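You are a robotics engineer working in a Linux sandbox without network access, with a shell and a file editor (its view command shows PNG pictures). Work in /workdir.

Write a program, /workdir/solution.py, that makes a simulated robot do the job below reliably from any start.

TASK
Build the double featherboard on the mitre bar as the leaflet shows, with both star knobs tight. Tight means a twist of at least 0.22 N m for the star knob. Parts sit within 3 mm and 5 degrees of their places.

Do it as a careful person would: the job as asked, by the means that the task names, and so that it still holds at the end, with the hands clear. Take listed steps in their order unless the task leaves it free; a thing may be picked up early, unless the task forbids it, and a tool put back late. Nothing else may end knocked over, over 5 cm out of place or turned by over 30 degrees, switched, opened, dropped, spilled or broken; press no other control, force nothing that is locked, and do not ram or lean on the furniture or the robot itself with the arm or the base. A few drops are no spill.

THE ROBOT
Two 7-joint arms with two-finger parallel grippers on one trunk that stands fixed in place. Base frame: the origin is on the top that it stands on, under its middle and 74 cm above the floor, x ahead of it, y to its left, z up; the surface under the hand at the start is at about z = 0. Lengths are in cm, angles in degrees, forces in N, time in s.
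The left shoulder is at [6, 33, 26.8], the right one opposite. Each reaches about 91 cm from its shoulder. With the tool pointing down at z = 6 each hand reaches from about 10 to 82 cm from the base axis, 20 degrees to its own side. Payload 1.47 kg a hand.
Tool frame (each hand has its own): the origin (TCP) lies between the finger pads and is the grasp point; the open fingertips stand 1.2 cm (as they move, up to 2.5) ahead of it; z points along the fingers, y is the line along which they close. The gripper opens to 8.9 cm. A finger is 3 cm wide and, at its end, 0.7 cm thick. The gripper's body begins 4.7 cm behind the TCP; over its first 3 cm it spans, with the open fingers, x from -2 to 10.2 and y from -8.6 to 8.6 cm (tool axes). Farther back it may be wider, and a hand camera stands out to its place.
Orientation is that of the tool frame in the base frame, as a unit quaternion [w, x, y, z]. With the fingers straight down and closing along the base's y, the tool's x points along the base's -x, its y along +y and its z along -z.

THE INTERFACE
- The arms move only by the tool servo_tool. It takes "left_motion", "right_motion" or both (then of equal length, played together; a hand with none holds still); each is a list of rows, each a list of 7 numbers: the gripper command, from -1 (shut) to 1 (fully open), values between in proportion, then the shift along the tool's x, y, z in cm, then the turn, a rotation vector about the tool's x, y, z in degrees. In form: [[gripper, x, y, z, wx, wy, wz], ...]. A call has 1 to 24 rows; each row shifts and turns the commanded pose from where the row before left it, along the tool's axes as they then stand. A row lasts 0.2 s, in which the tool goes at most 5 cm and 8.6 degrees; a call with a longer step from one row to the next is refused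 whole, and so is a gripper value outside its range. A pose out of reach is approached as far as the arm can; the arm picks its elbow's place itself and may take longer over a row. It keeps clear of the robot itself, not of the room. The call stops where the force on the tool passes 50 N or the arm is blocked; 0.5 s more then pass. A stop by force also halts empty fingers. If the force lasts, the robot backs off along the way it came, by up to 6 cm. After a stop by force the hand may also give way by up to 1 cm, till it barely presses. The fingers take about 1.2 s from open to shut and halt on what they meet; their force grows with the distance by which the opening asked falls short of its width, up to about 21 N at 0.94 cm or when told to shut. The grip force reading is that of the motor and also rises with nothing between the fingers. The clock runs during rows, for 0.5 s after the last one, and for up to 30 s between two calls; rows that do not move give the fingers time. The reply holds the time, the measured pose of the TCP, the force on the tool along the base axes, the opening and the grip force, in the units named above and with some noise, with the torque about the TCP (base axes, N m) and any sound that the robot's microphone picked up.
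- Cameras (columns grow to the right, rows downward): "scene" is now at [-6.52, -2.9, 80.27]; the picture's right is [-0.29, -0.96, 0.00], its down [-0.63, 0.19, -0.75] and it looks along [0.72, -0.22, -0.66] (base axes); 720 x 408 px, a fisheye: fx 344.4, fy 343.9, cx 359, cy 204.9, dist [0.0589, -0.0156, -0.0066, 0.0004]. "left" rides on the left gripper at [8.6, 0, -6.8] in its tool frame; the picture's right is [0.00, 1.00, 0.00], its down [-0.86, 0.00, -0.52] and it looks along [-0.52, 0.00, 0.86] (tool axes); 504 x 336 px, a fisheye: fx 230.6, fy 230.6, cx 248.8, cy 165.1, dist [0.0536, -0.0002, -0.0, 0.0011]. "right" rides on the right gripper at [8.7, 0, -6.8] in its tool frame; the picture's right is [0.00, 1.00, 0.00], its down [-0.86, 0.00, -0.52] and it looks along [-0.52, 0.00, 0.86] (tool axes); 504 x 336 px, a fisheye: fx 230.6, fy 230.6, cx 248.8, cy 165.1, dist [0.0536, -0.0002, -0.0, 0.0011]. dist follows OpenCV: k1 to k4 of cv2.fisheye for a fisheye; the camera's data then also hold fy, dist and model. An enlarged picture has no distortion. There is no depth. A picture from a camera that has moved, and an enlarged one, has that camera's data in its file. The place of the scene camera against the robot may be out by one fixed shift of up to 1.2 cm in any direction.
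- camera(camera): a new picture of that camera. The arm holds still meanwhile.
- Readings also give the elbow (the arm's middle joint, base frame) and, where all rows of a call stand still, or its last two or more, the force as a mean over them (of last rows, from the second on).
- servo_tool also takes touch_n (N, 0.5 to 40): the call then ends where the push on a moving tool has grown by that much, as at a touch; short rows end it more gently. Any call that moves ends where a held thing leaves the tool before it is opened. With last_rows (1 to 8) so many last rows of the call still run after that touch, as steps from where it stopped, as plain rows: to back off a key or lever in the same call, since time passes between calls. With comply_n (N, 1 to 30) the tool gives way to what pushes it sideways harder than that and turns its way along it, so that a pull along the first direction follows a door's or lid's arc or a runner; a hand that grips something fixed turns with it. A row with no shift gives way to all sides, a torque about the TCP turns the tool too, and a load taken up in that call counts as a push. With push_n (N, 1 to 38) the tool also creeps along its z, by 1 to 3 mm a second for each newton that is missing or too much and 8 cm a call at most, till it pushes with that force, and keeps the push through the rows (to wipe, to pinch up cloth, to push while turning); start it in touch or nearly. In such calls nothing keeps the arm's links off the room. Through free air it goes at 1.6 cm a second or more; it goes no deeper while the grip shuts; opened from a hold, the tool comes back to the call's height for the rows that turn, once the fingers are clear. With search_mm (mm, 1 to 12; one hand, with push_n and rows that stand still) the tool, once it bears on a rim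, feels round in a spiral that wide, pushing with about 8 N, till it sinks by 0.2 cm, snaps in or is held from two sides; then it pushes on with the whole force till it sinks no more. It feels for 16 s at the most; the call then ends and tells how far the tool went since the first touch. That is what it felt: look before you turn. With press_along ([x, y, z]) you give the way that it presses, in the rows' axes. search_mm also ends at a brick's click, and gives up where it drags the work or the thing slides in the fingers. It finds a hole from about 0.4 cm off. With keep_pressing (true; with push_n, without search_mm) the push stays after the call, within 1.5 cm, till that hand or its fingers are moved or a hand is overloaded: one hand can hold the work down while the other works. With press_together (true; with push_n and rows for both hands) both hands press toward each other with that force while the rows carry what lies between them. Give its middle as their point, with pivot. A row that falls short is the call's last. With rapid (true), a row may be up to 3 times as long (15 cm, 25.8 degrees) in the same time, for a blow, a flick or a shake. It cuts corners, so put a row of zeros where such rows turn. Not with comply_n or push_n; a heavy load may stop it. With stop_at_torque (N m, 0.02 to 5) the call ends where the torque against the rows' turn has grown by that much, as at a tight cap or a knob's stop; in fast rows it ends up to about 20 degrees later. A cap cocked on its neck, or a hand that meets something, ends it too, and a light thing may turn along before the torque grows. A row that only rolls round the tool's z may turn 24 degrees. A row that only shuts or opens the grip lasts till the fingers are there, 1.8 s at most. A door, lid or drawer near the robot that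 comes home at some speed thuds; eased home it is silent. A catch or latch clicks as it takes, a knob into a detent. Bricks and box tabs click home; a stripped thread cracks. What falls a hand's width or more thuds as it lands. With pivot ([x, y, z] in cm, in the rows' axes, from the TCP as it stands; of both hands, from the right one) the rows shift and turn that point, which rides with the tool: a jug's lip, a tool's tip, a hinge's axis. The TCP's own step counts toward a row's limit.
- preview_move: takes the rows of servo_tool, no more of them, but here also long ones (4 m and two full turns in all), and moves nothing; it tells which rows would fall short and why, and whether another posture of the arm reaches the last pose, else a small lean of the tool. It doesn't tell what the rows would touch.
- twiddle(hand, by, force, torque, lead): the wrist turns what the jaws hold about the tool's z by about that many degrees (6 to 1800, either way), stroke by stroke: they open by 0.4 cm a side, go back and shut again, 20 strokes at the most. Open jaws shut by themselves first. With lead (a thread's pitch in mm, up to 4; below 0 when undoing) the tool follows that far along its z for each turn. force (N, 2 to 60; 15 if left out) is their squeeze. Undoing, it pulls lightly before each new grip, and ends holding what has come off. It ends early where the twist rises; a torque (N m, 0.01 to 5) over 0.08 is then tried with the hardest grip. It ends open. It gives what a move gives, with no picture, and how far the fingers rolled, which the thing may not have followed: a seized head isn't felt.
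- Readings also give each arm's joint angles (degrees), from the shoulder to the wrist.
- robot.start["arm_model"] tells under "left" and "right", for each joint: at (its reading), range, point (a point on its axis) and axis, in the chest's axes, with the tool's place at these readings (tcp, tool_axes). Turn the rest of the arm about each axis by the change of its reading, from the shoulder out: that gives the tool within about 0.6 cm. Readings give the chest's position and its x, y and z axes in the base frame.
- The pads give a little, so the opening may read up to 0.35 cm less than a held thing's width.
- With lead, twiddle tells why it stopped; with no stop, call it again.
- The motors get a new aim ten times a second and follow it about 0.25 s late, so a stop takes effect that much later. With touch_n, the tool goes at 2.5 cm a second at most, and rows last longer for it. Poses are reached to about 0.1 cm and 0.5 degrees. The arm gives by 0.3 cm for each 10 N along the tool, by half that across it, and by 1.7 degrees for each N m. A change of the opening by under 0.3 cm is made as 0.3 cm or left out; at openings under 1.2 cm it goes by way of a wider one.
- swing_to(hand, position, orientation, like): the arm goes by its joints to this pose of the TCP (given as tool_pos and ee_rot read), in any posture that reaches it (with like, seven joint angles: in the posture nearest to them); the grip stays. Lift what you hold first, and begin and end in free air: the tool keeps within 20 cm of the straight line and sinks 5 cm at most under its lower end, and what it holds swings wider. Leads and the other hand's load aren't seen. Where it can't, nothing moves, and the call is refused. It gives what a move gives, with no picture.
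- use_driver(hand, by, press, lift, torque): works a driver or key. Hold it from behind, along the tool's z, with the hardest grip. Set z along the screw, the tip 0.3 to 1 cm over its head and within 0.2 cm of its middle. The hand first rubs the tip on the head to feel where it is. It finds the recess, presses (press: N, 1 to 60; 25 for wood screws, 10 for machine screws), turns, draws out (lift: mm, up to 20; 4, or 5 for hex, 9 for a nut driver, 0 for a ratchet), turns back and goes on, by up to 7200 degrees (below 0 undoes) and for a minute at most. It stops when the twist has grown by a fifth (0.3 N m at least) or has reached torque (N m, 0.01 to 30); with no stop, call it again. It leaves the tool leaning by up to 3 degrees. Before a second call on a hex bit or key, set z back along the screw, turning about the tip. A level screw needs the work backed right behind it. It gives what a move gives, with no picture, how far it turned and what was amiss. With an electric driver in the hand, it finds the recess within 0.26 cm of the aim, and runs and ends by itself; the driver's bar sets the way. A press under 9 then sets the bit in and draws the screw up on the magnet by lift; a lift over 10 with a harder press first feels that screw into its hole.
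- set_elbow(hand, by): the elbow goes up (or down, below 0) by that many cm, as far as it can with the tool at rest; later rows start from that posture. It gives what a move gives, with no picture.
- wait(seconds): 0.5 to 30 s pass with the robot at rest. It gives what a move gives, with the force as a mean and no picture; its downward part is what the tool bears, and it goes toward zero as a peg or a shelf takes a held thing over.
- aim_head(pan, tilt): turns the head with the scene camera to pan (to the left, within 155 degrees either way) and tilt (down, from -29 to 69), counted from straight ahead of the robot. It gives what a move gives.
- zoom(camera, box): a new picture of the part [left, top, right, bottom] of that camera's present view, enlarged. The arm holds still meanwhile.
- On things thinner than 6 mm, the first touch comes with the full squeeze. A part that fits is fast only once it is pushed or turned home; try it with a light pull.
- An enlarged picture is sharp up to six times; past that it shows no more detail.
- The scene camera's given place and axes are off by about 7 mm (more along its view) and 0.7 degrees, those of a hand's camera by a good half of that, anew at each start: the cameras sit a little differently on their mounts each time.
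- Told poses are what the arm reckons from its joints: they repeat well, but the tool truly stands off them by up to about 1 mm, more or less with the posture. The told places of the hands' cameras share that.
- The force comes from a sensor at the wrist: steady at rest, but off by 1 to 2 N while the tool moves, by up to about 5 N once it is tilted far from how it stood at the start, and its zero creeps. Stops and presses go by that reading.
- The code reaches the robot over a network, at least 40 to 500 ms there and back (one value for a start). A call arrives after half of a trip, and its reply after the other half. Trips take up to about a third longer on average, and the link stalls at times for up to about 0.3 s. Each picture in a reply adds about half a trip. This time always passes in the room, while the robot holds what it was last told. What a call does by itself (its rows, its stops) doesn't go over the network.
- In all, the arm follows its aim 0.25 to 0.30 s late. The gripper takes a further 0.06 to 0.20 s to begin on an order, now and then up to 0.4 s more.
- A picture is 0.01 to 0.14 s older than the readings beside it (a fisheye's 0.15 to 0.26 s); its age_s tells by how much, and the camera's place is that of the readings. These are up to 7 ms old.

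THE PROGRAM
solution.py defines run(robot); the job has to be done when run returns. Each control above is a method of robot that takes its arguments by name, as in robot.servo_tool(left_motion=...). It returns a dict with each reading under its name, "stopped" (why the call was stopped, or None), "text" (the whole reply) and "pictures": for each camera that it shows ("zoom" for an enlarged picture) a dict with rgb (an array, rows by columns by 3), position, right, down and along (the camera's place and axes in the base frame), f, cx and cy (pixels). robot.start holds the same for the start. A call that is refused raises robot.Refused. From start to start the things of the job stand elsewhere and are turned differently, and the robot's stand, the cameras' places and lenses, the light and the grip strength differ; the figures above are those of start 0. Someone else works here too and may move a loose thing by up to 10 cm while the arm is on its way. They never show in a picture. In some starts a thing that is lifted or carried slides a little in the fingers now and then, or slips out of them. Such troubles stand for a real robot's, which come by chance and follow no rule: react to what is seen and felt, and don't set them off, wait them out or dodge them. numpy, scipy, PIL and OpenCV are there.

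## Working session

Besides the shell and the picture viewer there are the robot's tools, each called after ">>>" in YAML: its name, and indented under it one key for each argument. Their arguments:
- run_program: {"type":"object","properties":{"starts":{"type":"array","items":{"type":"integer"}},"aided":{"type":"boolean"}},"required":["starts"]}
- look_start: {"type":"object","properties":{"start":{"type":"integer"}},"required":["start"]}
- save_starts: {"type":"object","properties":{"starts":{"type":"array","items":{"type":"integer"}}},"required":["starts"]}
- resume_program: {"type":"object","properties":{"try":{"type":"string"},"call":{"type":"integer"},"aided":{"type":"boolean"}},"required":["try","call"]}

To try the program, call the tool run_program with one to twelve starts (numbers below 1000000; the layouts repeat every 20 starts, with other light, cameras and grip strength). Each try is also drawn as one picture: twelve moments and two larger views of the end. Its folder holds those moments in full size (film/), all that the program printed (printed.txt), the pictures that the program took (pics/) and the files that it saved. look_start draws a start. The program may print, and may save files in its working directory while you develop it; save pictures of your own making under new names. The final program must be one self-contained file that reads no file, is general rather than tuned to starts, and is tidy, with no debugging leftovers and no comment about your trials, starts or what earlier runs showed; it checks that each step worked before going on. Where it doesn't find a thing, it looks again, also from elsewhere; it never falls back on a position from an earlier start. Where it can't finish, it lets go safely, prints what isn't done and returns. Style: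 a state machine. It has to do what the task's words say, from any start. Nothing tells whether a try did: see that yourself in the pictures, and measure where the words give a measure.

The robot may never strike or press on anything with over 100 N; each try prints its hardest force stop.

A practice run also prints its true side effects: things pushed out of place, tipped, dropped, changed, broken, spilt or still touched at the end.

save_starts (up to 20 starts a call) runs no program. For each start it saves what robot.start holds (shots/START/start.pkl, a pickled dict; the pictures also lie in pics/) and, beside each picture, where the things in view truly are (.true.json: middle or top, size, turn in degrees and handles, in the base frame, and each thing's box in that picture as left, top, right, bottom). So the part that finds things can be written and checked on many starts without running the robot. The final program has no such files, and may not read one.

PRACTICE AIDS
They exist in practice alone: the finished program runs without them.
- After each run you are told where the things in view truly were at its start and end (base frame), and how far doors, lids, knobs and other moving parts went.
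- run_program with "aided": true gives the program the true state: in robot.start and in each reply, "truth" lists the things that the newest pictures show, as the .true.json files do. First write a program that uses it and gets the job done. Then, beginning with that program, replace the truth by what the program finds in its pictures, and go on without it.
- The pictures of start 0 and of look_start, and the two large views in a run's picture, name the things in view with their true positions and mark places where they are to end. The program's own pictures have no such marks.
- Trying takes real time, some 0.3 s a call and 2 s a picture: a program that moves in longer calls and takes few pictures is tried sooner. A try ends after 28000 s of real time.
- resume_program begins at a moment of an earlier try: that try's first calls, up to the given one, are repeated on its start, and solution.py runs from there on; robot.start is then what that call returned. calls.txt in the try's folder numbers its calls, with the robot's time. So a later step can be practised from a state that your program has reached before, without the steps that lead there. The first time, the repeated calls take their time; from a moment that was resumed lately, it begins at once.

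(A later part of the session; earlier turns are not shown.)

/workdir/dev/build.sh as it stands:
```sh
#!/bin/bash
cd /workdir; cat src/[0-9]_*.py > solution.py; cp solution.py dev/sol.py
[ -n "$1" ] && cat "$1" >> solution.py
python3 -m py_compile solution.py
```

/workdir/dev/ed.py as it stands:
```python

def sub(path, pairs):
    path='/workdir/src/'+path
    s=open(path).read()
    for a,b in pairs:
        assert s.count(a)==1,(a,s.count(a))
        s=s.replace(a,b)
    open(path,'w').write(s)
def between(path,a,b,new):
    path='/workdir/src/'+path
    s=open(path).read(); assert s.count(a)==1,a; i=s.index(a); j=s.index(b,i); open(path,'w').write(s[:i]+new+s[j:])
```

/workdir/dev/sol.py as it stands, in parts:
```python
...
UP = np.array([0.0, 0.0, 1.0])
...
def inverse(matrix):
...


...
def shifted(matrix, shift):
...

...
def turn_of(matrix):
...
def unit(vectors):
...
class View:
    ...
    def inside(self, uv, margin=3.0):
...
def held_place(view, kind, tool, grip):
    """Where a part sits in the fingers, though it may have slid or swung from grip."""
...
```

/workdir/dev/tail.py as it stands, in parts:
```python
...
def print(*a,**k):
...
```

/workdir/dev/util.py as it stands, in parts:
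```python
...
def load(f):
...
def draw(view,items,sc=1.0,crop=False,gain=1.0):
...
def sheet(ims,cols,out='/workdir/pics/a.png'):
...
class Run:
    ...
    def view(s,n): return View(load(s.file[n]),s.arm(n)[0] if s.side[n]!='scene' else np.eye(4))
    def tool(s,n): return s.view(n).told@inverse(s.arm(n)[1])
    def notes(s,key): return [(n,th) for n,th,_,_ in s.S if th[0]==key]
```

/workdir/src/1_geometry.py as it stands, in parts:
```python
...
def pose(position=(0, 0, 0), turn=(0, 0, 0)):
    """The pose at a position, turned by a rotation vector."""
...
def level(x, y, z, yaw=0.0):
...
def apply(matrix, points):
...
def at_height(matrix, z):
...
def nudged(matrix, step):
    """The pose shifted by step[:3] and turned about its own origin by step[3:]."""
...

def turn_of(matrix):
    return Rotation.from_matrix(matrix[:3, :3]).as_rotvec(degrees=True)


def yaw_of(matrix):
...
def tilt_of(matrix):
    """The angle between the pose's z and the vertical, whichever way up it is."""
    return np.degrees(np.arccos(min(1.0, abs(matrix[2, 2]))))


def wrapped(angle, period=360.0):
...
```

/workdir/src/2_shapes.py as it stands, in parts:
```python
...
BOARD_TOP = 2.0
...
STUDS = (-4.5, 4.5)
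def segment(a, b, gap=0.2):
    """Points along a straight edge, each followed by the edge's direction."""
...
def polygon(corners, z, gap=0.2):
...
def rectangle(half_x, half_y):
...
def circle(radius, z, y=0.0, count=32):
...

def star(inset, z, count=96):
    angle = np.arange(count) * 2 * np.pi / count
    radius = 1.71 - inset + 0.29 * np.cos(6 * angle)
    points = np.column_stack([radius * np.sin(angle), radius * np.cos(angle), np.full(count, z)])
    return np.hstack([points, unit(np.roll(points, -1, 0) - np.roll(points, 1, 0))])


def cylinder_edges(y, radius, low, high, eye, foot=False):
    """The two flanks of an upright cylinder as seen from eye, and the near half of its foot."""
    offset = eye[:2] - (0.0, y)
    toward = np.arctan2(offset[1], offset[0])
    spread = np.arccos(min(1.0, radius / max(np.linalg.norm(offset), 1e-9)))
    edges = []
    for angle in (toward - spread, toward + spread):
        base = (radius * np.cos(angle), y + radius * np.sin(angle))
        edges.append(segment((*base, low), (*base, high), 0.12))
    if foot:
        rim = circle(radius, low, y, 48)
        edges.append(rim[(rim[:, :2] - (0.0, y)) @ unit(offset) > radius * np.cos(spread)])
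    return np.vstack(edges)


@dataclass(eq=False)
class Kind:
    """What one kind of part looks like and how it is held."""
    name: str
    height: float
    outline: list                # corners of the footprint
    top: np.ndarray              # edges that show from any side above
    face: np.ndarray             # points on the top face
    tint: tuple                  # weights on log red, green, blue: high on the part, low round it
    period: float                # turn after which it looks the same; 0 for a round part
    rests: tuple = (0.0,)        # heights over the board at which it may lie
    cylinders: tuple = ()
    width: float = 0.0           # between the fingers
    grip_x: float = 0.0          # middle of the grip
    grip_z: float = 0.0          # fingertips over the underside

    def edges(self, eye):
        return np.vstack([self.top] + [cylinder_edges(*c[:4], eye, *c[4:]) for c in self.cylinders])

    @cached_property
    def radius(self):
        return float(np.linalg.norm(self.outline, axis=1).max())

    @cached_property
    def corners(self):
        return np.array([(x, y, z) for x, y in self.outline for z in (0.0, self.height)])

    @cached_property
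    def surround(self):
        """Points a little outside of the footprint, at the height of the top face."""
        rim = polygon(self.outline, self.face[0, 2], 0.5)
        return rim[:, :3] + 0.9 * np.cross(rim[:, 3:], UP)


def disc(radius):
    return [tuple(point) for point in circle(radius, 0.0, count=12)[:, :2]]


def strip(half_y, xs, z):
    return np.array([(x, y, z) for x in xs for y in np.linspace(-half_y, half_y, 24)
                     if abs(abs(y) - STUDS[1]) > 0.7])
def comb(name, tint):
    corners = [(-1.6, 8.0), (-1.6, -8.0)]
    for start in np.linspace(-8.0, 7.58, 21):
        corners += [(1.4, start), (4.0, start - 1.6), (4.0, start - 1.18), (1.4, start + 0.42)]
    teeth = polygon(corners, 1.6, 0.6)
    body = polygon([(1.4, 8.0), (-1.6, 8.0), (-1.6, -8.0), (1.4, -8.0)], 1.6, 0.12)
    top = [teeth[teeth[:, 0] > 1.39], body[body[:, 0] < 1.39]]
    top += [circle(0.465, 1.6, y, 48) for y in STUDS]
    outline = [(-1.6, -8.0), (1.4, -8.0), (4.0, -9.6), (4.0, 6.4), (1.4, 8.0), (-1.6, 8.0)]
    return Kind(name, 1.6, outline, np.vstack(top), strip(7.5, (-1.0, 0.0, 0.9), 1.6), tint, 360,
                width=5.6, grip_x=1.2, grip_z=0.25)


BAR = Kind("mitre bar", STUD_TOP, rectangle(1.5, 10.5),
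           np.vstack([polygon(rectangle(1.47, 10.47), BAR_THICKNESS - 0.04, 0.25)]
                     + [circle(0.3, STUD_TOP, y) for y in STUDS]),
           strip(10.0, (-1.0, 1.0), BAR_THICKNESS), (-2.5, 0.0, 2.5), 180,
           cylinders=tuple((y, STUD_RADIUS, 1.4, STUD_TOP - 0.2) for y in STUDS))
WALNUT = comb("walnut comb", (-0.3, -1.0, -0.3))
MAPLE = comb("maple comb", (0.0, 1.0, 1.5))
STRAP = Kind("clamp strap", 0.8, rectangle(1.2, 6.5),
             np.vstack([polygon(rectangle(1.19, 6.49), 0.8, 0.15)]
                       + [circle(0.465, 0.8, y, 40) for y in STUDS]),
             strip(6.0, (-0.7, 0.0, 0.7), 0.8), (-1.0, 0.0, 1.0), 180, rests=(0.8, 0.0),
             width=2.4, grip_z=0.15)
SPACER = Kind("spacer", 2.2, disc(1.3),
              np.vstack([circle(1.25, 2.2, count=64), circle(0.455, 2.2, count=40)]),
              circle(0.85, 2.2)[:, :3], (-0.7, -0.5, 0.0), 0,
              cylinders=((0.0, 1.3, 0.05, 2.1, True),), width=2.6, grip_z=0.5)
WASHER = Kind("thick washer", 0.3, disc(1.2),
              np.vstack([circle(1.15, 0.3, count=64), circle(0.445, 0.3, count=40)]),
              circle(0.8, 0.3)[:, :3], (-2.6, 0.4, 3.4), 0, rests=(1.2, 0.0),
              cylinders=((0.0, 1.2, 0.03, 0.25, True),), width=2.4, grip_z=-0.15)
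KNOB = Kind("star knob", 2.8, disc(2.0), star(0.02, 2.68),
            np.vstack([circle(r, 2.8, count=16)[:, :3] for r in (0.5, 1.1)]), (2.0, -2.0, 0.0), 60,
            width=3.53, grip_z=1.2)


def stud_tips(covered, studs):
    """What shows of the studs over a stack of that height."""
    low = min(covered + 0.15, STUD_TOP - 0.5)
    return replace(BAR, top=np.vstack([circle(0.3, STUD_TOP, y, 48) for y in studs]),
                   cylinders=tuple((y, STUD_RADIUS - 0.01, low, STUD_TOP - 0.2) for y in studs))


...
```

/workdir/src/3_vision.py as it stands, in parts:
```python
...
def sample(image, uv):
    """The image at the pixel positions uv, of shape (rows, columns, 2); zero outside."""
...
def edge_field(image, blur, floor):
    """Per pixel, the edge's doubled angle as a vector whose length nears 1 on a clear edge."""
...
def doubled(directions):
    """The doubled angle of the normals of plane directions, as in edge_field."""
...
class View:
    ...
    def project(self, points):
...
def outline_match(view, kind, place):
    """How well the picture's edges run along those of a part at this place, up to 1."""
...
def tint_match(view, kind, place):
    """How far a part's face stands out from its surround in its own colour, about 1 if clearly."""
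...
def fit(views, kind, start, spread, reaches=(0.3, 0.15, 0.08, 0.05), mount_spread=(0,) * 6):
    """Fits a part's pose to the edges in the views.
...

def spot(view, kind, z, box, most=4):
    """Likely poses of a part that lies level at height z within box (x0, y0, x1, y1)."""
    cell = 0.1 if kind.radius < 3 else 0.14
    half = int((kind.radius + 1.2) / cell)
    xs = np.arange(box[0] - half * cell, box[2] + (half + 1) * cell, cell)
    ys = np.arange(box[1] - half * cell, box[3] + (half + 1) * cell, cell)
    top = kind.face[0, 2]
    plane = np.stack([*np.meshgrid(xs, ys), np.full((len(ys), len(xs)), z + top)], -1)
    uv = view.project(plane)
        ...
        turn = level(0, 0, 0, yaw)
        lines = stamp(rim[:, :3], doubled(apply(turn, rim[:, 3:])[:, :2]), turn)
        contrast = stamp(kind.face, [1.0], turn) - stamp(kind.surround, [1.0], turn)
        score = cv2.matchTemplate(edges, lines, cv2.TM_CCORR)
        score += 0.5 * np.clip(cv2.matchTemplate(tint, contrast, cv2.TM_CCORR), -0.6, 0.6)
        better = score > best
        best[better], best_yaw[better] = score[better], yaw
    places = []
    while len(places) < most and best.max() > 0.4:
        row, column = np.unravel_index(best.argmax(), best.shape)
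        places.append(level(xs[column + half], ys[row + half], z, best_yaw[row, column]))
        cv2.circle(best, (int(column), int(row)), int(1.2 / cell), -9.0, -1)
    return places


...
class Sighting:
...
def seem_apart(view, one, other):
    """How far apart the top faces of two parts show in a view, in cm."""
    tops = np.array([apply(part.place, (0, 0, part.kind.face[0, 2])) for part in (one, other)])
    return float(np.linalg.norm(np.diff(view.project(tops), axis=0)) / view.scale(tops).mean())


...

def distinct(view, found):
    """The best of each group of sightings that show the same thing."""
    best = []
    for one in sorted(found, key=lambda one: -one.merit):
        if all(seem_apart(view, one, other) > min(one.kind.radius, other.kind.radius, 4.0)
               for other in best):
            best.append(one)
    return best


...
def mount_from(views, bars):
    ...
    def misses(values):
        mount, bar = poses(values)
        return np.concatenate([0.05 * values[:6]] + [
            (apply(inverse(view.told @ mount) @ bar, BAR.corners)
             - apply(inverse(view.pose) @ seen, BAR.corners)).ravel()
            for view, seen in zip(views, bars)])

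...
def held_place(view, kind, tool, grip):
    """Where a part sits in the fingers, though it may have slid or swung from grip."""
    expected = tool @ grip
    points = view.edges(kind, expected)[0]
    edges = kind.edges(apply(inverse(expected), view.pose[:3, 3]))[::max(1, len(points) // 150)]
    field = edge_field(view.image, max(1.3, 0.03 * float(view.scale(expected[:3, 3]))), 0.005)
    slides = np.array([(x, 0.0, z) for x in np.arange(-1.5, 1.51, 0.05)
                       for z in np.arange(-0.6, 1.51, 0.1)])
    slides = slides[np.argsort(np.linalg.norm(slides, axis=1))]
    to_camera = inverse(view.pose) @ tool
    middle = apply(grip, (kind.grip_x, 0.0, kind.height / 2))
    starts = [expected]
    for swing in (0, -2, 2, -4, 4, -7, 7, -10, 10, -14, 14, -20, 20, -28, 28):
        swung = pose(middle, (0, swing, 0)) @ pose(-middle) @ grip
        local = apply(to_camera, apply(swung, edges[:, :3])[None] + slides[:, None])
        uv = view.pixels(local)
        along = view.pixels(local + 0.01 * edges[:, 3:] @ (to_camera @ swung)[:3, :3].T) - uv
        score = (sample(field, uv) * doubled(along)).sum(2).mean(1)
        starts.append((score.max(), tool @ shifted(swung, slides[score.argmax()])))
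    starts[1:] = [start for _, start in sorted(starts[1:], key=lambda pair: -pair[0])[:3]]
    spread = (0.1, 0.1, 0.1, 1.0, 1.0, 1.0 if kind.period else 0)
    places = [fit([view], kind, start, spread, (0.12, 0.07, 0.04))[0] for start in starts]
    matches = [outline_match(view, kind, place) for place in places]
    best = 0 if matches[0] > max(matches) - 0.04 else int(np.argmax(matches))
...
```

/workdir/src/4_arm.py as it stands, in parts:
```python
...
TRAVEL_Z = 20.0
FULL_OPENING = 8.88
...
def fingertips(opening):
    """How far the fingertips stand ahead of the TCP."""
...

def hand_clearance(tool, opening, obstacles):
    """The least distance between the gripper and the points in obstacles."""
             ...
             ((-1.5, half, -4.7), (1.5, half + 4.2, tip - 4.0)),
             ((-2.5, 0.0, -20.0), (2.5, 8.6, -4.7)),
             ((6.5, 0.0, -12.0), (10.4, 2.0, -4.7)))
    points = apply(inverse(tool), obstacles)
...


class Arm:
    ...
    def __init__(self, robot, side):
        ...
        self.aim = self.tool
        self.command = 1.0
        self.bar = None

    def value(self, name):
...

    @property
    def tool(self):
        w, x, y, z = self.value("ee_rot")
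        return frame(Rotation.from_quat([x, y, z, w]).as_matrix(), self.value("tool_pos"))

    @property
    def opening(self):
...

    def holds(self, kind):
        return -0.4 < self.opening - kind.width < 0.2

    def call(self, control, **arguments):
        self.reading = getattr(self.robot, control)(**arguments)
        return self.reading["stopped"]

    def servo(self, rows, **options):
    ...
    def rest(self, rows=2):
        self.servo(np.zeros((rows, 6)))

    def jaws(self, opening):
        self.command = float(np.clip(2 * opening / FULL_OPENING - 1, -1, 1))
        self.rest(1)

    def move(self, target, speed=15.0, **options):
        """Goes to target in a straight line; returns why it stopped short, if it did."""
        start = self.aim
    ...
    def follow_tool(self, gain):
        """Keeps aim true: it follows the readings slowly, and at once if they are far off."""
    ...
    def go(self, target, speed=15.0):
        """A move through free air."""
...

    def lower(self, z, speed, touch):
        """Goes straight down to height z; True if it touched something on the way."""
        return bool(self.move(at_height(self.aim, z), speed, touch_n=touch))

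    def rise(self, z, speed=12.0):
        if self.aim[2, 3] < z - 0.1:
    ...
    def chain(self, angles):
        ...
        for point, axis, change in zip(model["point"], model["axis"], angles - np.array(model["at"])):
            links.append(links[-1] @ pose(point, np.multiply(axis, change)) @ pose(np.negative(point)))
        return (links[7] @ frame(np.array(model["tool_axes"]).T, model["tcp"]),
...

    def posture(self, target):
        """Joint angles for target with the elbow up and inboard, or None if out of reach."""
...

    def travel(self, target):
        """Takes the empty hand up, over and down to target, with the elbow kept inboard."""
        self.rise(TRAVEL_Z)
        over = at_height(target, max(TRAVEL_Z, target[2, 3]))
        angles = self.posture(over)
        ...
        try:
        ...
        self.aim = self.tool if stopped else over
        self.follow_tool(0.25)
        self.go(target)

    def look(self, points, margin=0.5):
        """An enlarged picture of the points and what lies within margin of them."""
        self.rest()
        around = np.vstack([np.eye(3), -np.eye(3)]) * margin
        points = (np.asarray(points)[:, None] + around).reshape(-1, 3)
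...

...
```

View /workdir/pics/a.png

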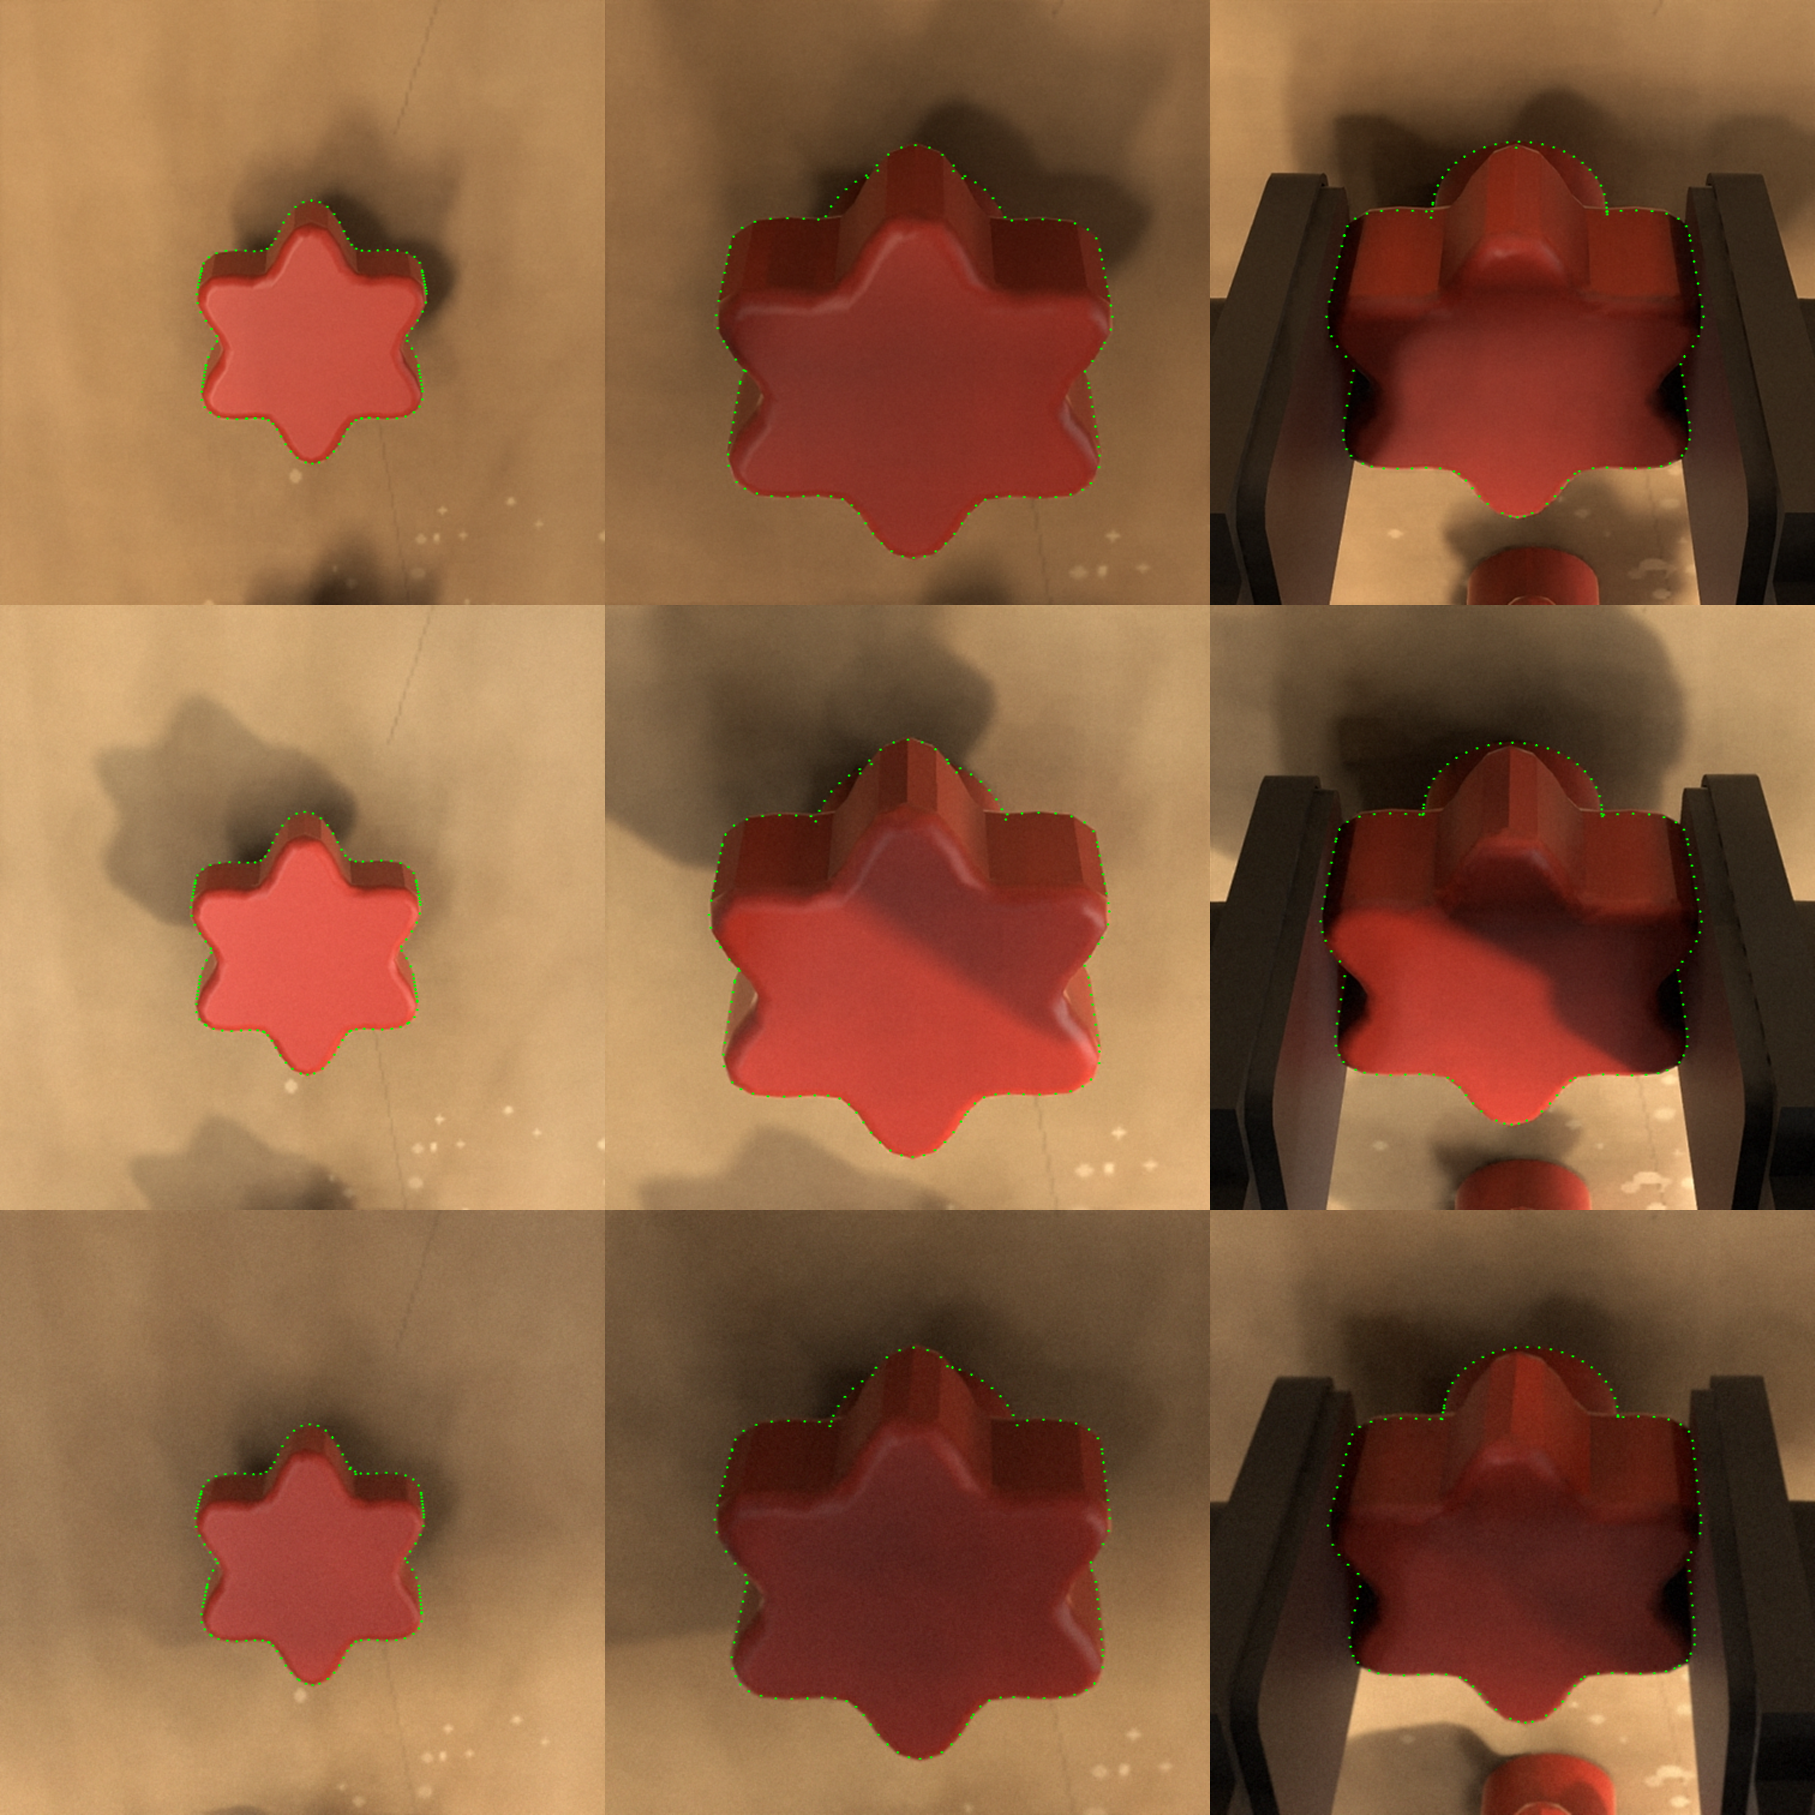

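```bash
cd /workdir
cd dev && python3 - <<'EOF'
from ed import *
between('2_shapes.py','def star(inset','def cylinder_edges','''def star_radius(angle):
    return 1.7 + 0.29 * np.cos(6 * angle)


def star(inset, z, count=96):
    """The rim of a knob's star; one of its lobes points along y."""
    angle = np.arange(count) * 2 * np.pi / count
    radius = star_radius(angle)
    points = np.column_stack([radius * np.sin(angle), radius * np.cos(angle), np.full(count, z)])
    along = unit(np.roll(points, -1, 0) - np.roll(points, 1, 0))
    return np.hstack([points - inset * np.cross(UP, along), along])


''')
sub('2_shapes.py',[('def disc(radius):','''class Knob(Kind):
    """Its edges are rounded, so only its silhouette is crisp."""
    HUB_RADIUS, HUB_HEIGHT, FILLET = 1.0, 1.4, 0.3

    def outside(self, points):
        """About how far the points lie outside of the knob; below zero inside."""
        x, y, z = np.moveaxis(points, -1, 0)
        radius = np.hypot(x, y)
        side = np.maximum(radius - star_radius(np.arctan2(x, y)) + self.FILLET, 0)
        top = np.maximum(z - self.height + self.FILLET, 0)
        return np.minimum(np.maximum(np.hypot(side, top) - self.FILLET, self.HUB_HEIGHT - z),
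                          np.maximum(radius - self.HUB_RADIUS, np.maximum(-z, z - 2.0)))

    @cached_property
    def rims(self):
        fillet = [star(self.FILLET * (1 - np.cos(angle)), self.height - self.FILLET * (1 - np.sin(angle)))
                  for angle in np.radians((10, 35, 60, 85))]
        return np.vstack(fillet + [star(0, self.HUB_HEIGHT), circle(self.HUB_RADIUS, 0, count=48)])

    def edges(self, eye):
        rim = star(0, 0, 384)
        facing = np.cross(rim[:, 3:], rim[:, :3] - eye)[:, 2] > 0
        flanks = [segment((x, y, self.HUB_HEIGHT), (x, y, self.height - self.FILLET), 0.15)
                  for x, y in rim[facing != np.roll(facing, 1), :2]]
        edges = np.vstack([self.rims, cylinder_edges(0, self.HUB_RADIUS, 0, self.HUB_HEIGHT, eye), *flanks])
        steps = 4.0 * np.linspace(-1, 1, 60) * np.abs(np.linspace(-1, 1, 60))
        rays = edges[:, None, :3] + steps[:, None] * unit(edges[:, :3] - eye)[:, None]
        return edges[self.outside(rays).min(1) > -0.01]


def disc(radius):'''),
('KNOB = Kind("star knob", 2.8, disc(2.0), star(0.02, 2.68),','KNOB = Knob("star knob", 2.78, disc(2.0), star(0.03, 2.62),'),
('width=3.53, grip_z=1.2)','width=3.53, grip_z=0.7)'),
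('width=2.4, grip_z=-0.15)','width=2.4, grip_z=-0.4)'),
('width=2.6, grip_z=0.5)','width=2.6, grip_z=0.3)'),
('width=2.4, grip_z=0.15)','width=2.4, grip_z=-0.3)'),
('grip_x=1.2, grip_z=0.25)','grip_x=1.2, grip_z=0.15)'),
])
EOF
cd ..; dev/build.sh dev/tail.py; cd dev; cat > t_held.py <<'EOF'
from util import *
import time
ims=[]
for name in sys.argv[1:]:
    r=Run(name); seq=[WALNUT,SPACER,SPACER,MAPLE,STRAP,WASHER,WASHER,KNOB,KNOB]
    fitted=[int(l[1:].split()[0]) for l in open(r.R+'log.txt') if l.strip().endswith('fitted')]
    frees=[n for n,_ in r.notes('free')]
    for n,th in r.notes('held'):
        kind=seq[sum(f<n for f in fitted)]; v=r.view(n); t=r.tool(n); t0=time.time()
        if n-6 in frees:
            g=th[1]; ref=held_place(v,kind,t,g); g1=inverse(t)@ref.place; m0=ref.match; b=g1[:3,3]-g[:3,3]
        else:
            s=held_place(v,kind,t,shifted(g,b*(1,0,1))); g2=inverse(t)@s.place
            print(name,n,kind.name[:8],'bias',b.round(2),'slide',(g2[:3,3]-g1[:3,3]).round(2),turn_of(g2@inverse(g1)).round(1),round(m0,2),round(s.match,2),round(time.time()-t0,1))
            if kind is KNOB: ims.append(draw(v,[(kind,s.place)]))
if ims: sheet(ims,3)
EOF
python3 t_held.py 012_start0 012_start14 012_start3
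```

```text
012_start0 91 walnut c bias [-0.13  0.05  0.01] slide [-0.  0. -0.] [-0.  0.  0.] 0.94 0.93 0.7
012_start0 127 spacer bias [-0.1  -0.01 -0.03] slide [-0.05 -0.    0.04] [-0.1 -0.1  0. ] 0.89 0.89 0.6
012_start0 163 spacer bias [-0.06  0.02 -0.01] slide [-0.03  0.01  0.01] [-0.1 -0.3 -0. ] 0.87 0.87 0.5
012_start0 259 maple co bias [-0.06 -0.06  0.12] slide [ 0.01 -0.    0.39] [-0.1  0.8  0. ] 0.97 0.92 0.6
012_start0 295 clamp st bias [-0.02 -0.05  0.09] slide [ 0.04 -0.01 -0.02] [-0.3 -0.1 -0.2] 0.92 0.88 0.8
012_start0 339 thick wa bias [-0.14  0.05  0.03] slide [-0.02 -0.    0.01] [-0.  -0.2 -0. ] 0.95 0.91 0.4
012_start0 374 thick wa bias [-0.14  0.02  0.02] slide [-0.03 -0.    0.03] [-0.1 -0.2  0. ] 0.86 0.83 0.4
012_start0 417 star kno bias [-0.07 -0.    0.02] slide [-0.02 -0.    0.01] [-0.1 -0.5  0.1] 0.83 0.84 0.4
012_start0 455 star kno bias [-0.1  -0.02  0.02] slide [-0.77  0.02 -0.21] [-0.4 -7.4 -0.8] 0.84 0.86 0.4
012_start14 91 walnut c bias [-0.02 -0.03  0.07] slide [-0.01  0.    0.03] [-0.1 -0.2  0. ] 0.93 0.92 0.5
012_start14 127 spacer bias [-0.01 -0.05  0.07] slide [-0.02 -0.    0.01] [ 0.1 -0.  -0. ] 0.91 0.88 0.4
012_start14 163 spacer bias [-0.02  0.03  0.07] slide [-0.05 -0.    0.04] [ 0.1 -0.1 -0. ] 0.91 0.88 0.5
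012_start14 225 maple co bias [-0.03  0.    0.14] slide [-0.01  0.01  0.01] [-0.1 -0.1 -0. ] 0.97 0.93 0.6
012_start14 261 clamp st bias [0.   0.01 0.13] slide [-0.04 -0.    0.04] [ 0.4 -0.2  0. ] 0.92 0.88 0.9
012_start14 305 thick wa bias [-0.01 -0.04  0.08] slide [-0.01 -0.    0.  ] [-0.1  0.  -0. ] 0.92 0.91 0.5
012_start14 341 thick wa bias [-0.07 -0.01  0.08] slide [-0.02 -0.    0.02] [ 0.1 -0.1 -0. ] 0.93 0.93 0.6
012_start14 384 star kno bias [-0.08 -0.02  0.07] slide [-0.02 -0.    0.01] [ 0.  -0.5  0.1] 0.78 0.79 0.6
012_start14 476 star kno bias [-0.07  0.05  0.02] slide [-0.05 -0.02  0.59] [ 0.5  6.7 -0.2] 0.77 0.28 0.5
012_start3 91 walnut c bias [-0.04 -0.04  0.02] slide [-0.    0.    0.01] [-0. -0.  0.] 0.94 0.93 0.7
012_start3 127 spacer bias [-0.05 -0.03 -0.02] slide [-0.03 -0.01  0.02] [ 0.1 -0.1 -0. ] 0.9 0.9 0.6
012_start3 163 spacer bias [-0.04 -0.02 -0.  ] slide [-0.04  0.   -0.03] [-0.  -0.2  0. ] 0.88 0.9 0.6
012_start3 207 maple co bias [-0.   -0.01  0.08] slide [-0.02 -0.03  0.05] [ 0.3 -0.3 -0.1] 0.94 0.9 0.7
012_start3 251 clamp st bias [-0.01 -0.03 -0.02] slide [-0.01 -0.    0.03] [ 0.1 -0.2  0. ] 0.93 0.88 0.9
012_start3 287 thick wa bias [-0.06 -0.03  0.06] slide [-0.04 -0.    0.03] [-0.1 -0.3  0. ] 0.84 0.83 0.5
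012_start3 321 thick wa bias [ 0.   -0.01  0.01] slide [-0.01 -0.    0.01] [0.  0.2 0. ] 0.81 0.76 0.5
012_start3 364 star kno bias [-0.06 -0.03  0.02] slide [-0.05  0.    0.34] [-0.2 -0.4  0.2] 0.8 0.78 0.5
012_start3 420 star kno bias [-0.07 -0.08  0.04] slide [-0.06 -0.01  0.06] [ 0.  -0.4  0.3] 0.82 0.8 0.5
```

View /workdir/pics/a.png

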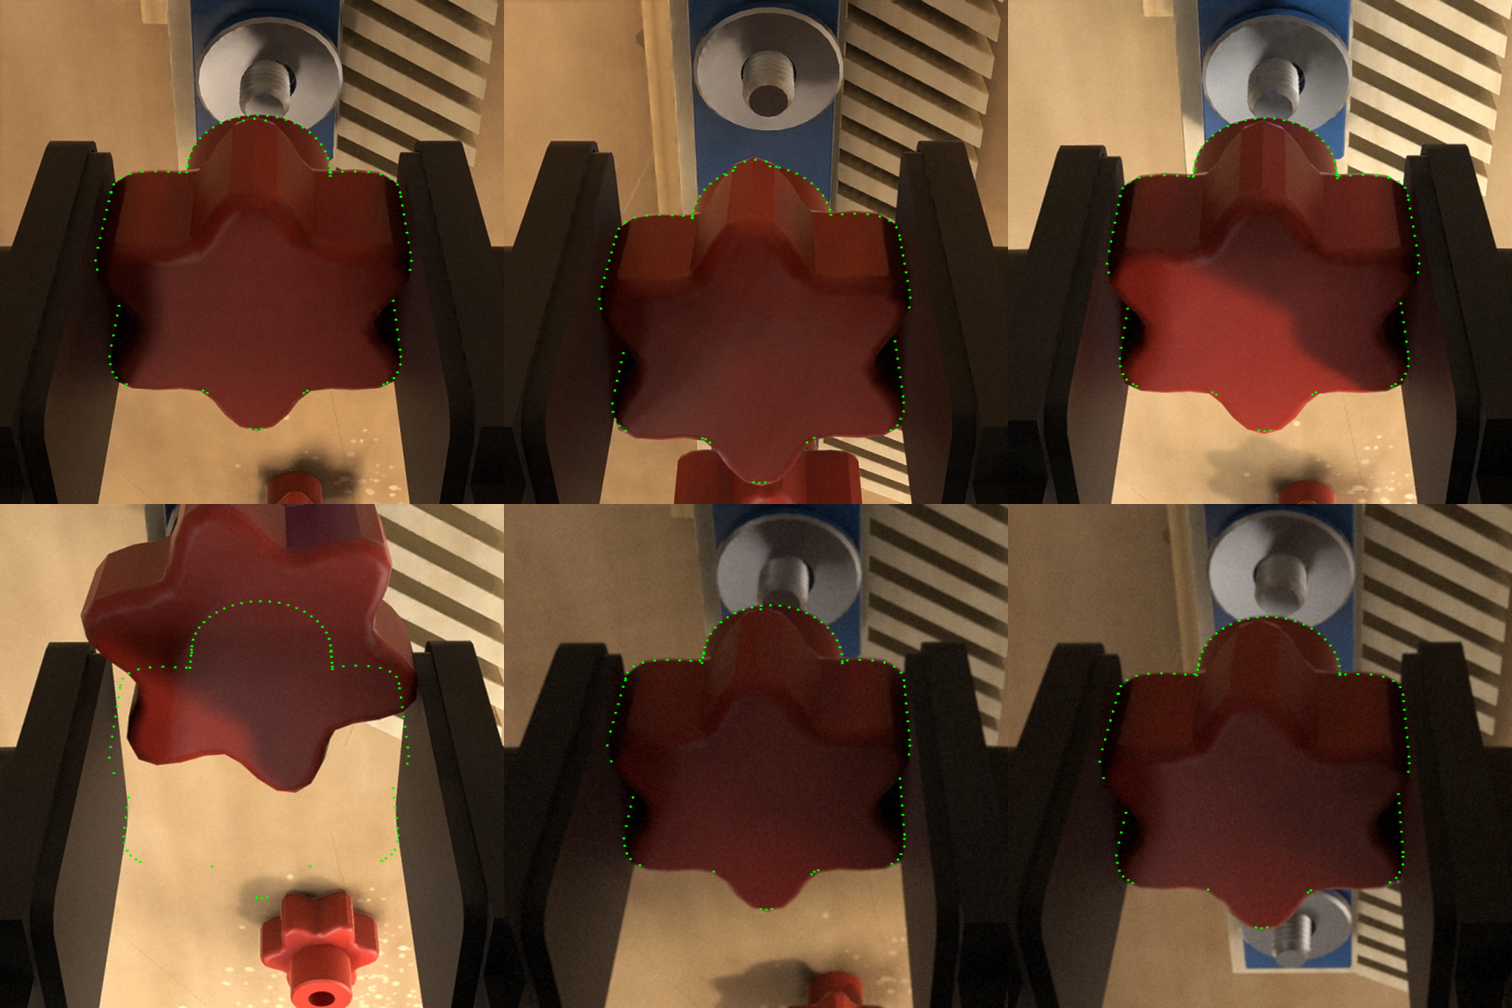

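```bash
cd /workdir/runs; grep -A1 "^45[05] \|^444 " 012_start0/trace.txt | grep truth | sed "s/.*('star knob', \(\[[^]]*\][^)]*\)).*('star knob', \(\[[^]]*\][^)]*\)).*/\1 | \2/" | cut -c1-300; grep -v truth 012_start0/trace.txt | sed -n '449,458p' | cut -c1-200
```

```text
[28.6, -2.5, 10.8], 30.0, 0 | [29.5, -25.5, 3.4], -90.0, 0
[28.6, -2.5, 10.8], 30.0, 0 | [29.5, -25.5, 3.4], -90.0, 0
[28.6, -2.4, 10.8], 30.0, 0 | [28.4, 5.8, 13.2], -88.0, 8
449 servo_tool right 792.7 [29.43, -25.43, 5.59] F [0.3, 0.8, -0.1] T [-0.11, 0.07, 0.0] w 3.53 e -28.4 j4 172.2 j7 -91.1 g 21.0  
450 zoom {'camera': 'right', 'box': [185, 158, 301, 276]}
451 servo_tool right 794.7 [29.39, -25.43, 7.1] F [0.4, 0.5, -0.4] T [-0.05, 0.1, -0.01] w 3.53 e -28.4 j4 171.6 j7 -91.1 g 20.7  
452 servo_tool right 796.6 [29.38, -25.42, 15.28] F [0.2, 0.4, -0.6] T [-0.05, 0.06, -0.01] w 3.53 e -27.69 j4 164.5 j7 -90.9 g 21.5  
453 servo_tool right 801.3 [28.42, 6.44, 15.15] F [0.4, 0.7, -0.4] T [-0.08, 0.08, -0.01] w 3.56 e -23.82 j4 126.8 j7 -43.0 g 21.1  
454 servo_tool right 802.4 [28.41, 6.43, 15.14] F [0.3, 0.7, -0.4] T [-0.09, 0.08, -0.01] w 3.56 e -23.82 j4 126.8 j7 -43.0 g 21.0  
455 zoom {'camera': 'right', 'box': [185, 158, 302, 276]}
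456 servo_tool right 804.4 [28.35, 6.28, 13.63] F [0.0, 0.6, -0.4] T [-0.07, 0.01, 0.01] w 3.56 e -26.9 j4 136.7 j7 -46.0 g 20.7  
457 servo_tool right 805.9 [28.43, 6.32, 13.6] F [-0.1, 0.4, 0.6] T [-0.04, 0.06, 0.01] w 3.56 e -26.91 j4 136.6 j7 -45.6 g 21.2 stopped in row 4 (right hand): the force on the tool changed 
458 twiddle right 828.9 [28.3, 6.33, 13.31] F [0.3, 0.6, -0.1] T [-0.06, 0.06, 0.0] w 0.0 e -25.7 j4 136.3 j7 0.2 g 16.7 the grip shut on nothing ['fingers rolled: 230.0', 'strokes: 2']
```

```bash
cd /workdir/dev && python3 - <<'EOF'
from ed import *
# ---------- shapes
between('2_shapes.py','@dataclass(eq=False)\nclass Kind','class Knob','''@dataclass(eq=False)
class Kind:
    """What one kind of part looks like and how it is held."""
    name: str
    height: float
    outline: list                # corners of the footprint
    top: np.ndarray              # edges that show from any side above
    face: np.ndarray             # points on the top face
    tint: tuple                  # weights on log red, green, blue: high on the part, low round it
    period: float                # turn after which it looks the same; 0 for a round part
    cylinders: tuple = ()        # y, radius, low, high and whether the foot shows
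    width: float = 0.0           # between the fingers
    grip_x: float = 0.0          # middle of the grip
    grip_z: float = 0.0          # fingertips over the underside
    rests: tuple = (0.0,)        # heights over the board at which it is laid out
    stand: tuple = ()            # outlines of what it is laid out on
    tilts: tuple = (0,)          # tilts in which it may come to rest after a fall
    reversible: bool = False     # fits either way up

    def edges(self, eye):
        return np.vstack([self.top] + [cylinder_edges(*c[:4], eye, *c[4:]) for c in self.cylinders])

    @cached_property
    def radius(self):
        return float(np.linalg.norm(self.outline, axis=1).max())

    @cached_property
    def hull(self):
        return np.vstack([polygon(self.outline, z, 0.4)[:, :3] for z in (0.0, self.height)])

    @cached_property
    def middle(self):
        return np.array([self.grip_x, 0.0, self.height / 2])

    @cached_property
    def surround(self):
        """Points a little outside of the footprint, at the height of the top face."""
        rim = polygon(self.outline, self.face[0, 2], 0.5)
        return rim[:, :3] + 0.9 * np.cross(rim[:, 3:], UP)

    def lowest(self, place):
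        return float(apply(place, self.hull)[:, 2].min())


''')
sub('2_shapes.py',[('''        radius = np.hypot(x, y)
        side = np.maximum(radius - star_radius(np.arctan2(x, y)) + self.FILLET, 0)
''','''        radius, angle = np.hypot(x, y), np.arctan2(x, y)
        side = (radius - star_radius(angle)) / np.hypot(1, np.sin(6 * angle))
        side = np.maximum(side + self.FILLET, 0)
'''),
('''    def edges(self, eye):
        rim = star''','''    @cached_property
    def hull(self):
        return self.rims[::2, :3]

    def edges(self, eye):
        rim = star''')])
between('2_shapes.py','STRAP = Kind','def stud_tips','''STRAP = Kind("clamp strap", 0.8, rectangle(1.2, 6.5),
             np.vstack([polygon(rectangle(1.19, 6.49), 0.8, 0.15)]
                       + [circle(0.465, 0.8, y, 40) for y in STUDS]),
             strip(6.0, (-0.7, 0.0, 0.7), 0.8), (-1.0, 0.0, 1.0), 180, width=2.4, grip_z=-0.3,
             rests=(0.8, 0.0), reversible=True,
             stand=tuple(polygon([(x, y + side) for x, y in rectangle(2.2, 0.4)], 0.0)
                         for side in (-2.6, 2.6)))
SPACER = Kind("spacer", 2.2, disc(1.3),
              np.vstack([circle(1.25, 2.2, count=64), circle(0.455, 2.2, count=40)]),
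              circle(0.85, 2.2)[:, :3], (-0.7, -0.5, 0.0), 0, ((0.0, 1.3, 0.05, 2.1, True),),
              width=2.6, grip_z=0.3, stand=(circle(0.35, 1.5),), tilts=(0, 90), reversible=True)
WASHER = Kind("thick washer", 0.3, disc(1.2),
              np.vstack([circle(1.15, 0.3, count=64), circle(0.445, 0.3, count=40)]),
              circle(0.8, 0.3)[:, :3], (-2.6, 0.4, 3.4), 0, ((0.0, 1.2, 0.03, 0.25, True),),
              width=2.4, grip_z=-0.4, rests=(1.2, 0.0), stand=(circle(0.7, 0.0),), tilts=(0, 25),
              reversible=True)
KNOB = Knob("star knob", 2.78, disc(2.0), star(0.03, 2.62),
            np.vstack([circle(r, 2.78, count=16)[:, :3] for r in (0.5, 1.1)]), (2.0, -2.0, 0.0), 60,
            width=3.53, grip_z=0.7, tilts=(0, 61.5, 90, 180))


''')
sub('1_geometry.py',[('''    """The angle between the pose's z and the vertical, whichever way up it is."""
    return np.degrees(np.arccos(min(1.0, abs(matrix[2, 2]))))''','''    return np.degrees(np.arccos(np.clip(matrix[2, 2], -1, 1)))'''),
('def turn_of(matrix):','''def turned_about(point, turn):
    return pose(point, turn) @ pose(np.negative(point))


def turn_of(matrix):''')])
sub('3_vision.py',[('''apply(inverse(view.told @ mount) @ bar, BAR.corners)
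             - apply(inverse(view.pose) @ seen, BAR.corners)''','''apply(inverse(view.told @ mount) @ bar, BAR.hull[::8])
             - apply(inverse(view.pose) @ seen, BAR.hull[::8])'''),
('''    middle = apply(grip, (kind.grip_x, 0.0, kind.height / 2))
''',''),
('swung = pose(middle, (0, swing, 0)) @ pose(-middle) @ grip','swung = turned_about(apply(grip, kind.middle), (0, swing, 0)) @ grip'),
('def spot(view, kind, z, box, most=4):','def spot(view, kind, z, box, least=0.4):'),
('while len(places) < most and best.max() > 0.4:','while len(places) < 4 and best.max() > least:'),
('''    tops = np.array([apply(part.place, (0, 0, part.kind.face[0, 2])) for part in (one, other)])
    return float(np.linalg.norm(np.diff(view.project(tops), axis=0)) / view.scale(tops).mean())''','''    middles = np.array([one.middle, other.middle])
    return float(np.linalg.norm(np.diff(view.project(middles), axis=0)) / view.scale(middles).mean())'''),
('How far apart the top faces of two parts show','How far apart two parts show'),
('''    @property
    def merit(self):''','''    @property
    def middle(self):
        return apply(self.place, self.kind.middle)

    @property
    def merit(self):'''),
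('def distinct(view, found):','''def strays(view, kind, box, floors):
    """Like sightings, but for parts that may lie on one of the floors in any of their tilts."""
    found = []
    eye = view.pose[:3, 3]
    for lead in spot(view, kind, BOARD_TOP, box, least=0.3):
        tint = tint_match(view, kind, lead)
        if tint < 0.3:
            continue
        ray = apply(lead, kind.middle + kind.height / 2 * UP) - eye
        scale = float(view.scale(eye + ray))
        field = edge_field(view.image, max(1.3, 0.07 * scale), 0.005)
        steps = np.arange(-1.2, 1.21, 0.1)
        shifts = np.stack(np.meshgrid(steps, steps), -1).reshape(-1, 2) * scale
        guesses = []
        for turn in resting_turns(kind, lead):
            for floor in floors:
                z = floor + apply(turn, kind.middle)[2] - kind.lowest(turn)
                middle = eye + ray * (z - eye[2]) / ray[2]
                place = shifted(turn, middle - apply(turn, kind.middle))
                _, uv, along = view.edges(kind, place)
                some = slice(None, None, max(1, len(uv) // 100))
                score = (sample(field, uv[some] + shifts[:, None]) * doubled(along[some])).sum(2).mean(1)
                across = view.pose[:3, :2] @ shifts[score.argmax()] / view.scale(middle)
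                guesses.append((score.max(), shifted(place, across - ray * across[2] / ray[2])))
        for _, place in sorted(guesses, key=lambda guess: -guess[0])[:6]:
            place = fit([view], kind, place, (0.5, 0.5, 0.3, 6, 6, 6), (0.3, 0.15, 0.08))[0]
            found.append(Sighting(kind, place, outline_match(view, kind, place), tint))
    return distinct(view, [one for one in found if one.match > 0.55])


def resting_turns(kind, lead):
    """The ways in which a fallen part may be turned; a long one about as lead shows it."""
    if kind.radius > 3:
        return [level(0, 0, 0, yaw_of(lead)) @ pose(turn=(pitch, roll, 0))
                for pitch in (-24, -16, -8, 0, 8, 16, 24) for roll in (-30, -15, 0, 15, 30)]
    return [level(0, 0, 0, yaw) @ pose(turn=(0, tilt, 0)) for tilt in kind.tilts
            for yaw in np.arange(0, 360 if tilt % 180 else max(kind.period, 1), 15)]


def distinct(view, found):''')])
# ---------- arm
sub('4_arm.py',[('''             ((-2.5, 0.0, -20.0), (2.5, 8.6, -4.7)),
''','''             ((-2.5, 0.0, -12.0), (2.5, 8.6, -4.7)),
             ((-5.5, 0.0, -30.0), (5.5, 6.0, -10.0)),
'''),
('def hand_clearance','''def finger_corners(tool, opening):
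    return apply(tool, [(x, y * (opening / 2 + 0.7), fingertips(opening))
                        for x in (-1.5, 1.5) for y in (-1, 1)])


def hand_clearance'''),
('''    def holds(self, kind):
        return -0.4 < self.opening - kind.width < 0.2
''','''    def holds(self, kind):
        return self.command < -0.9 and -0.4 < self.opening - kind.width < (0.6 if kind is KNOB else 0.2)
'''),
('''        self.reading = getattr(self.robot, control)(**arguments)
        return''','''        self.still = False
        self.reading = getattr(self.robot, control)(**arguments)
        return'''),
('''        self.command = 1.0
''','''        self.command = 1.0
        self.still = False
'''),
('''        self.servo(np.zeros((rows, 6)))
''','''        self.servo(np.zeros((rows, 6)))
        self.still = True
'''),
('''        self.command = float(np.clip(2 * opening / FULL_OPENING - 1, -1, 1))
        self.rest(1)
''','''        command = float(np.clip(2 * opening / FULL_OPENING - 1, -1, 1))
        if command != self.command or abs(self.opening - opening) > 0.4:
            self.command = command
            self.rest(1)
'''),
('''        self.rest()
        around''','''        if not self.still:
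            self.rest()
        around'''),
('''    def lower(self, z, speed, touch):
        """Goes straight down to height z; True if it touched something on the way."""
        return bool(self.move(at_height(self.aim, z), speed, touch_n=touch))

''','''    def turns_to(self, yaw):
        """Poses that turn the tool about the vertical to yaw, the way round that the wrist allows."""
        change = wrapped(yaw - yaw_of(self.aim))
        if abs(self.value("joint angles")[6] + self.outward * change) > 165:
            change -= 360 * np.sign(change)
        return [nudged(self.aim, (0, 0, 0, 0, 0, part))
                for part in np.linspace(0, change, 2 + int(abs(change) / 170))[1:]]

'''),
('links.append(links[-1] @ pose(point, np.multiply(axis, change)) @ pose(np.negative(point)))','links.append(links[-1] @ turned_about(point, np.multiply(axis, change)))'),
('''    def travel(self, target):''','''    def reaches(self, target):
        return all(self.posture(at) is not None for at in (target, at_height(target, TRAVEL_Z)))

    def travel(self, target):'''),
('''        self.rise(TRAVEL_Z)
        over =''','''        if np.linalg.norm(target - self.aim) < 0.5:
            return
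        self.rise(TRAVEL_Z)
        over ='''),
('''        self.follow_tool(0.25)
        self.go(target)
''','''        self.follow_tool(0.25)
        if stopped or target[2, 3] < over[2, 3]:
            self.go(target)
'''),
])
EOF
python3 - <<'EOF'
import pickle,numpy as np
st=pickle.load(open('/workdir/shots/3/start.pkl','rb'))
for s in ('left','right'): print(s,np.round(st['arm_model'][s]['axis'][6],2), np.round(st['arm_model'][s]['tool_axes'][2],2))
EOF
```

```text
left [0. 0. 1.] [-0. -0. -1.]
right [ 0. -0. -1.] [ 0. -0. -1.]
```

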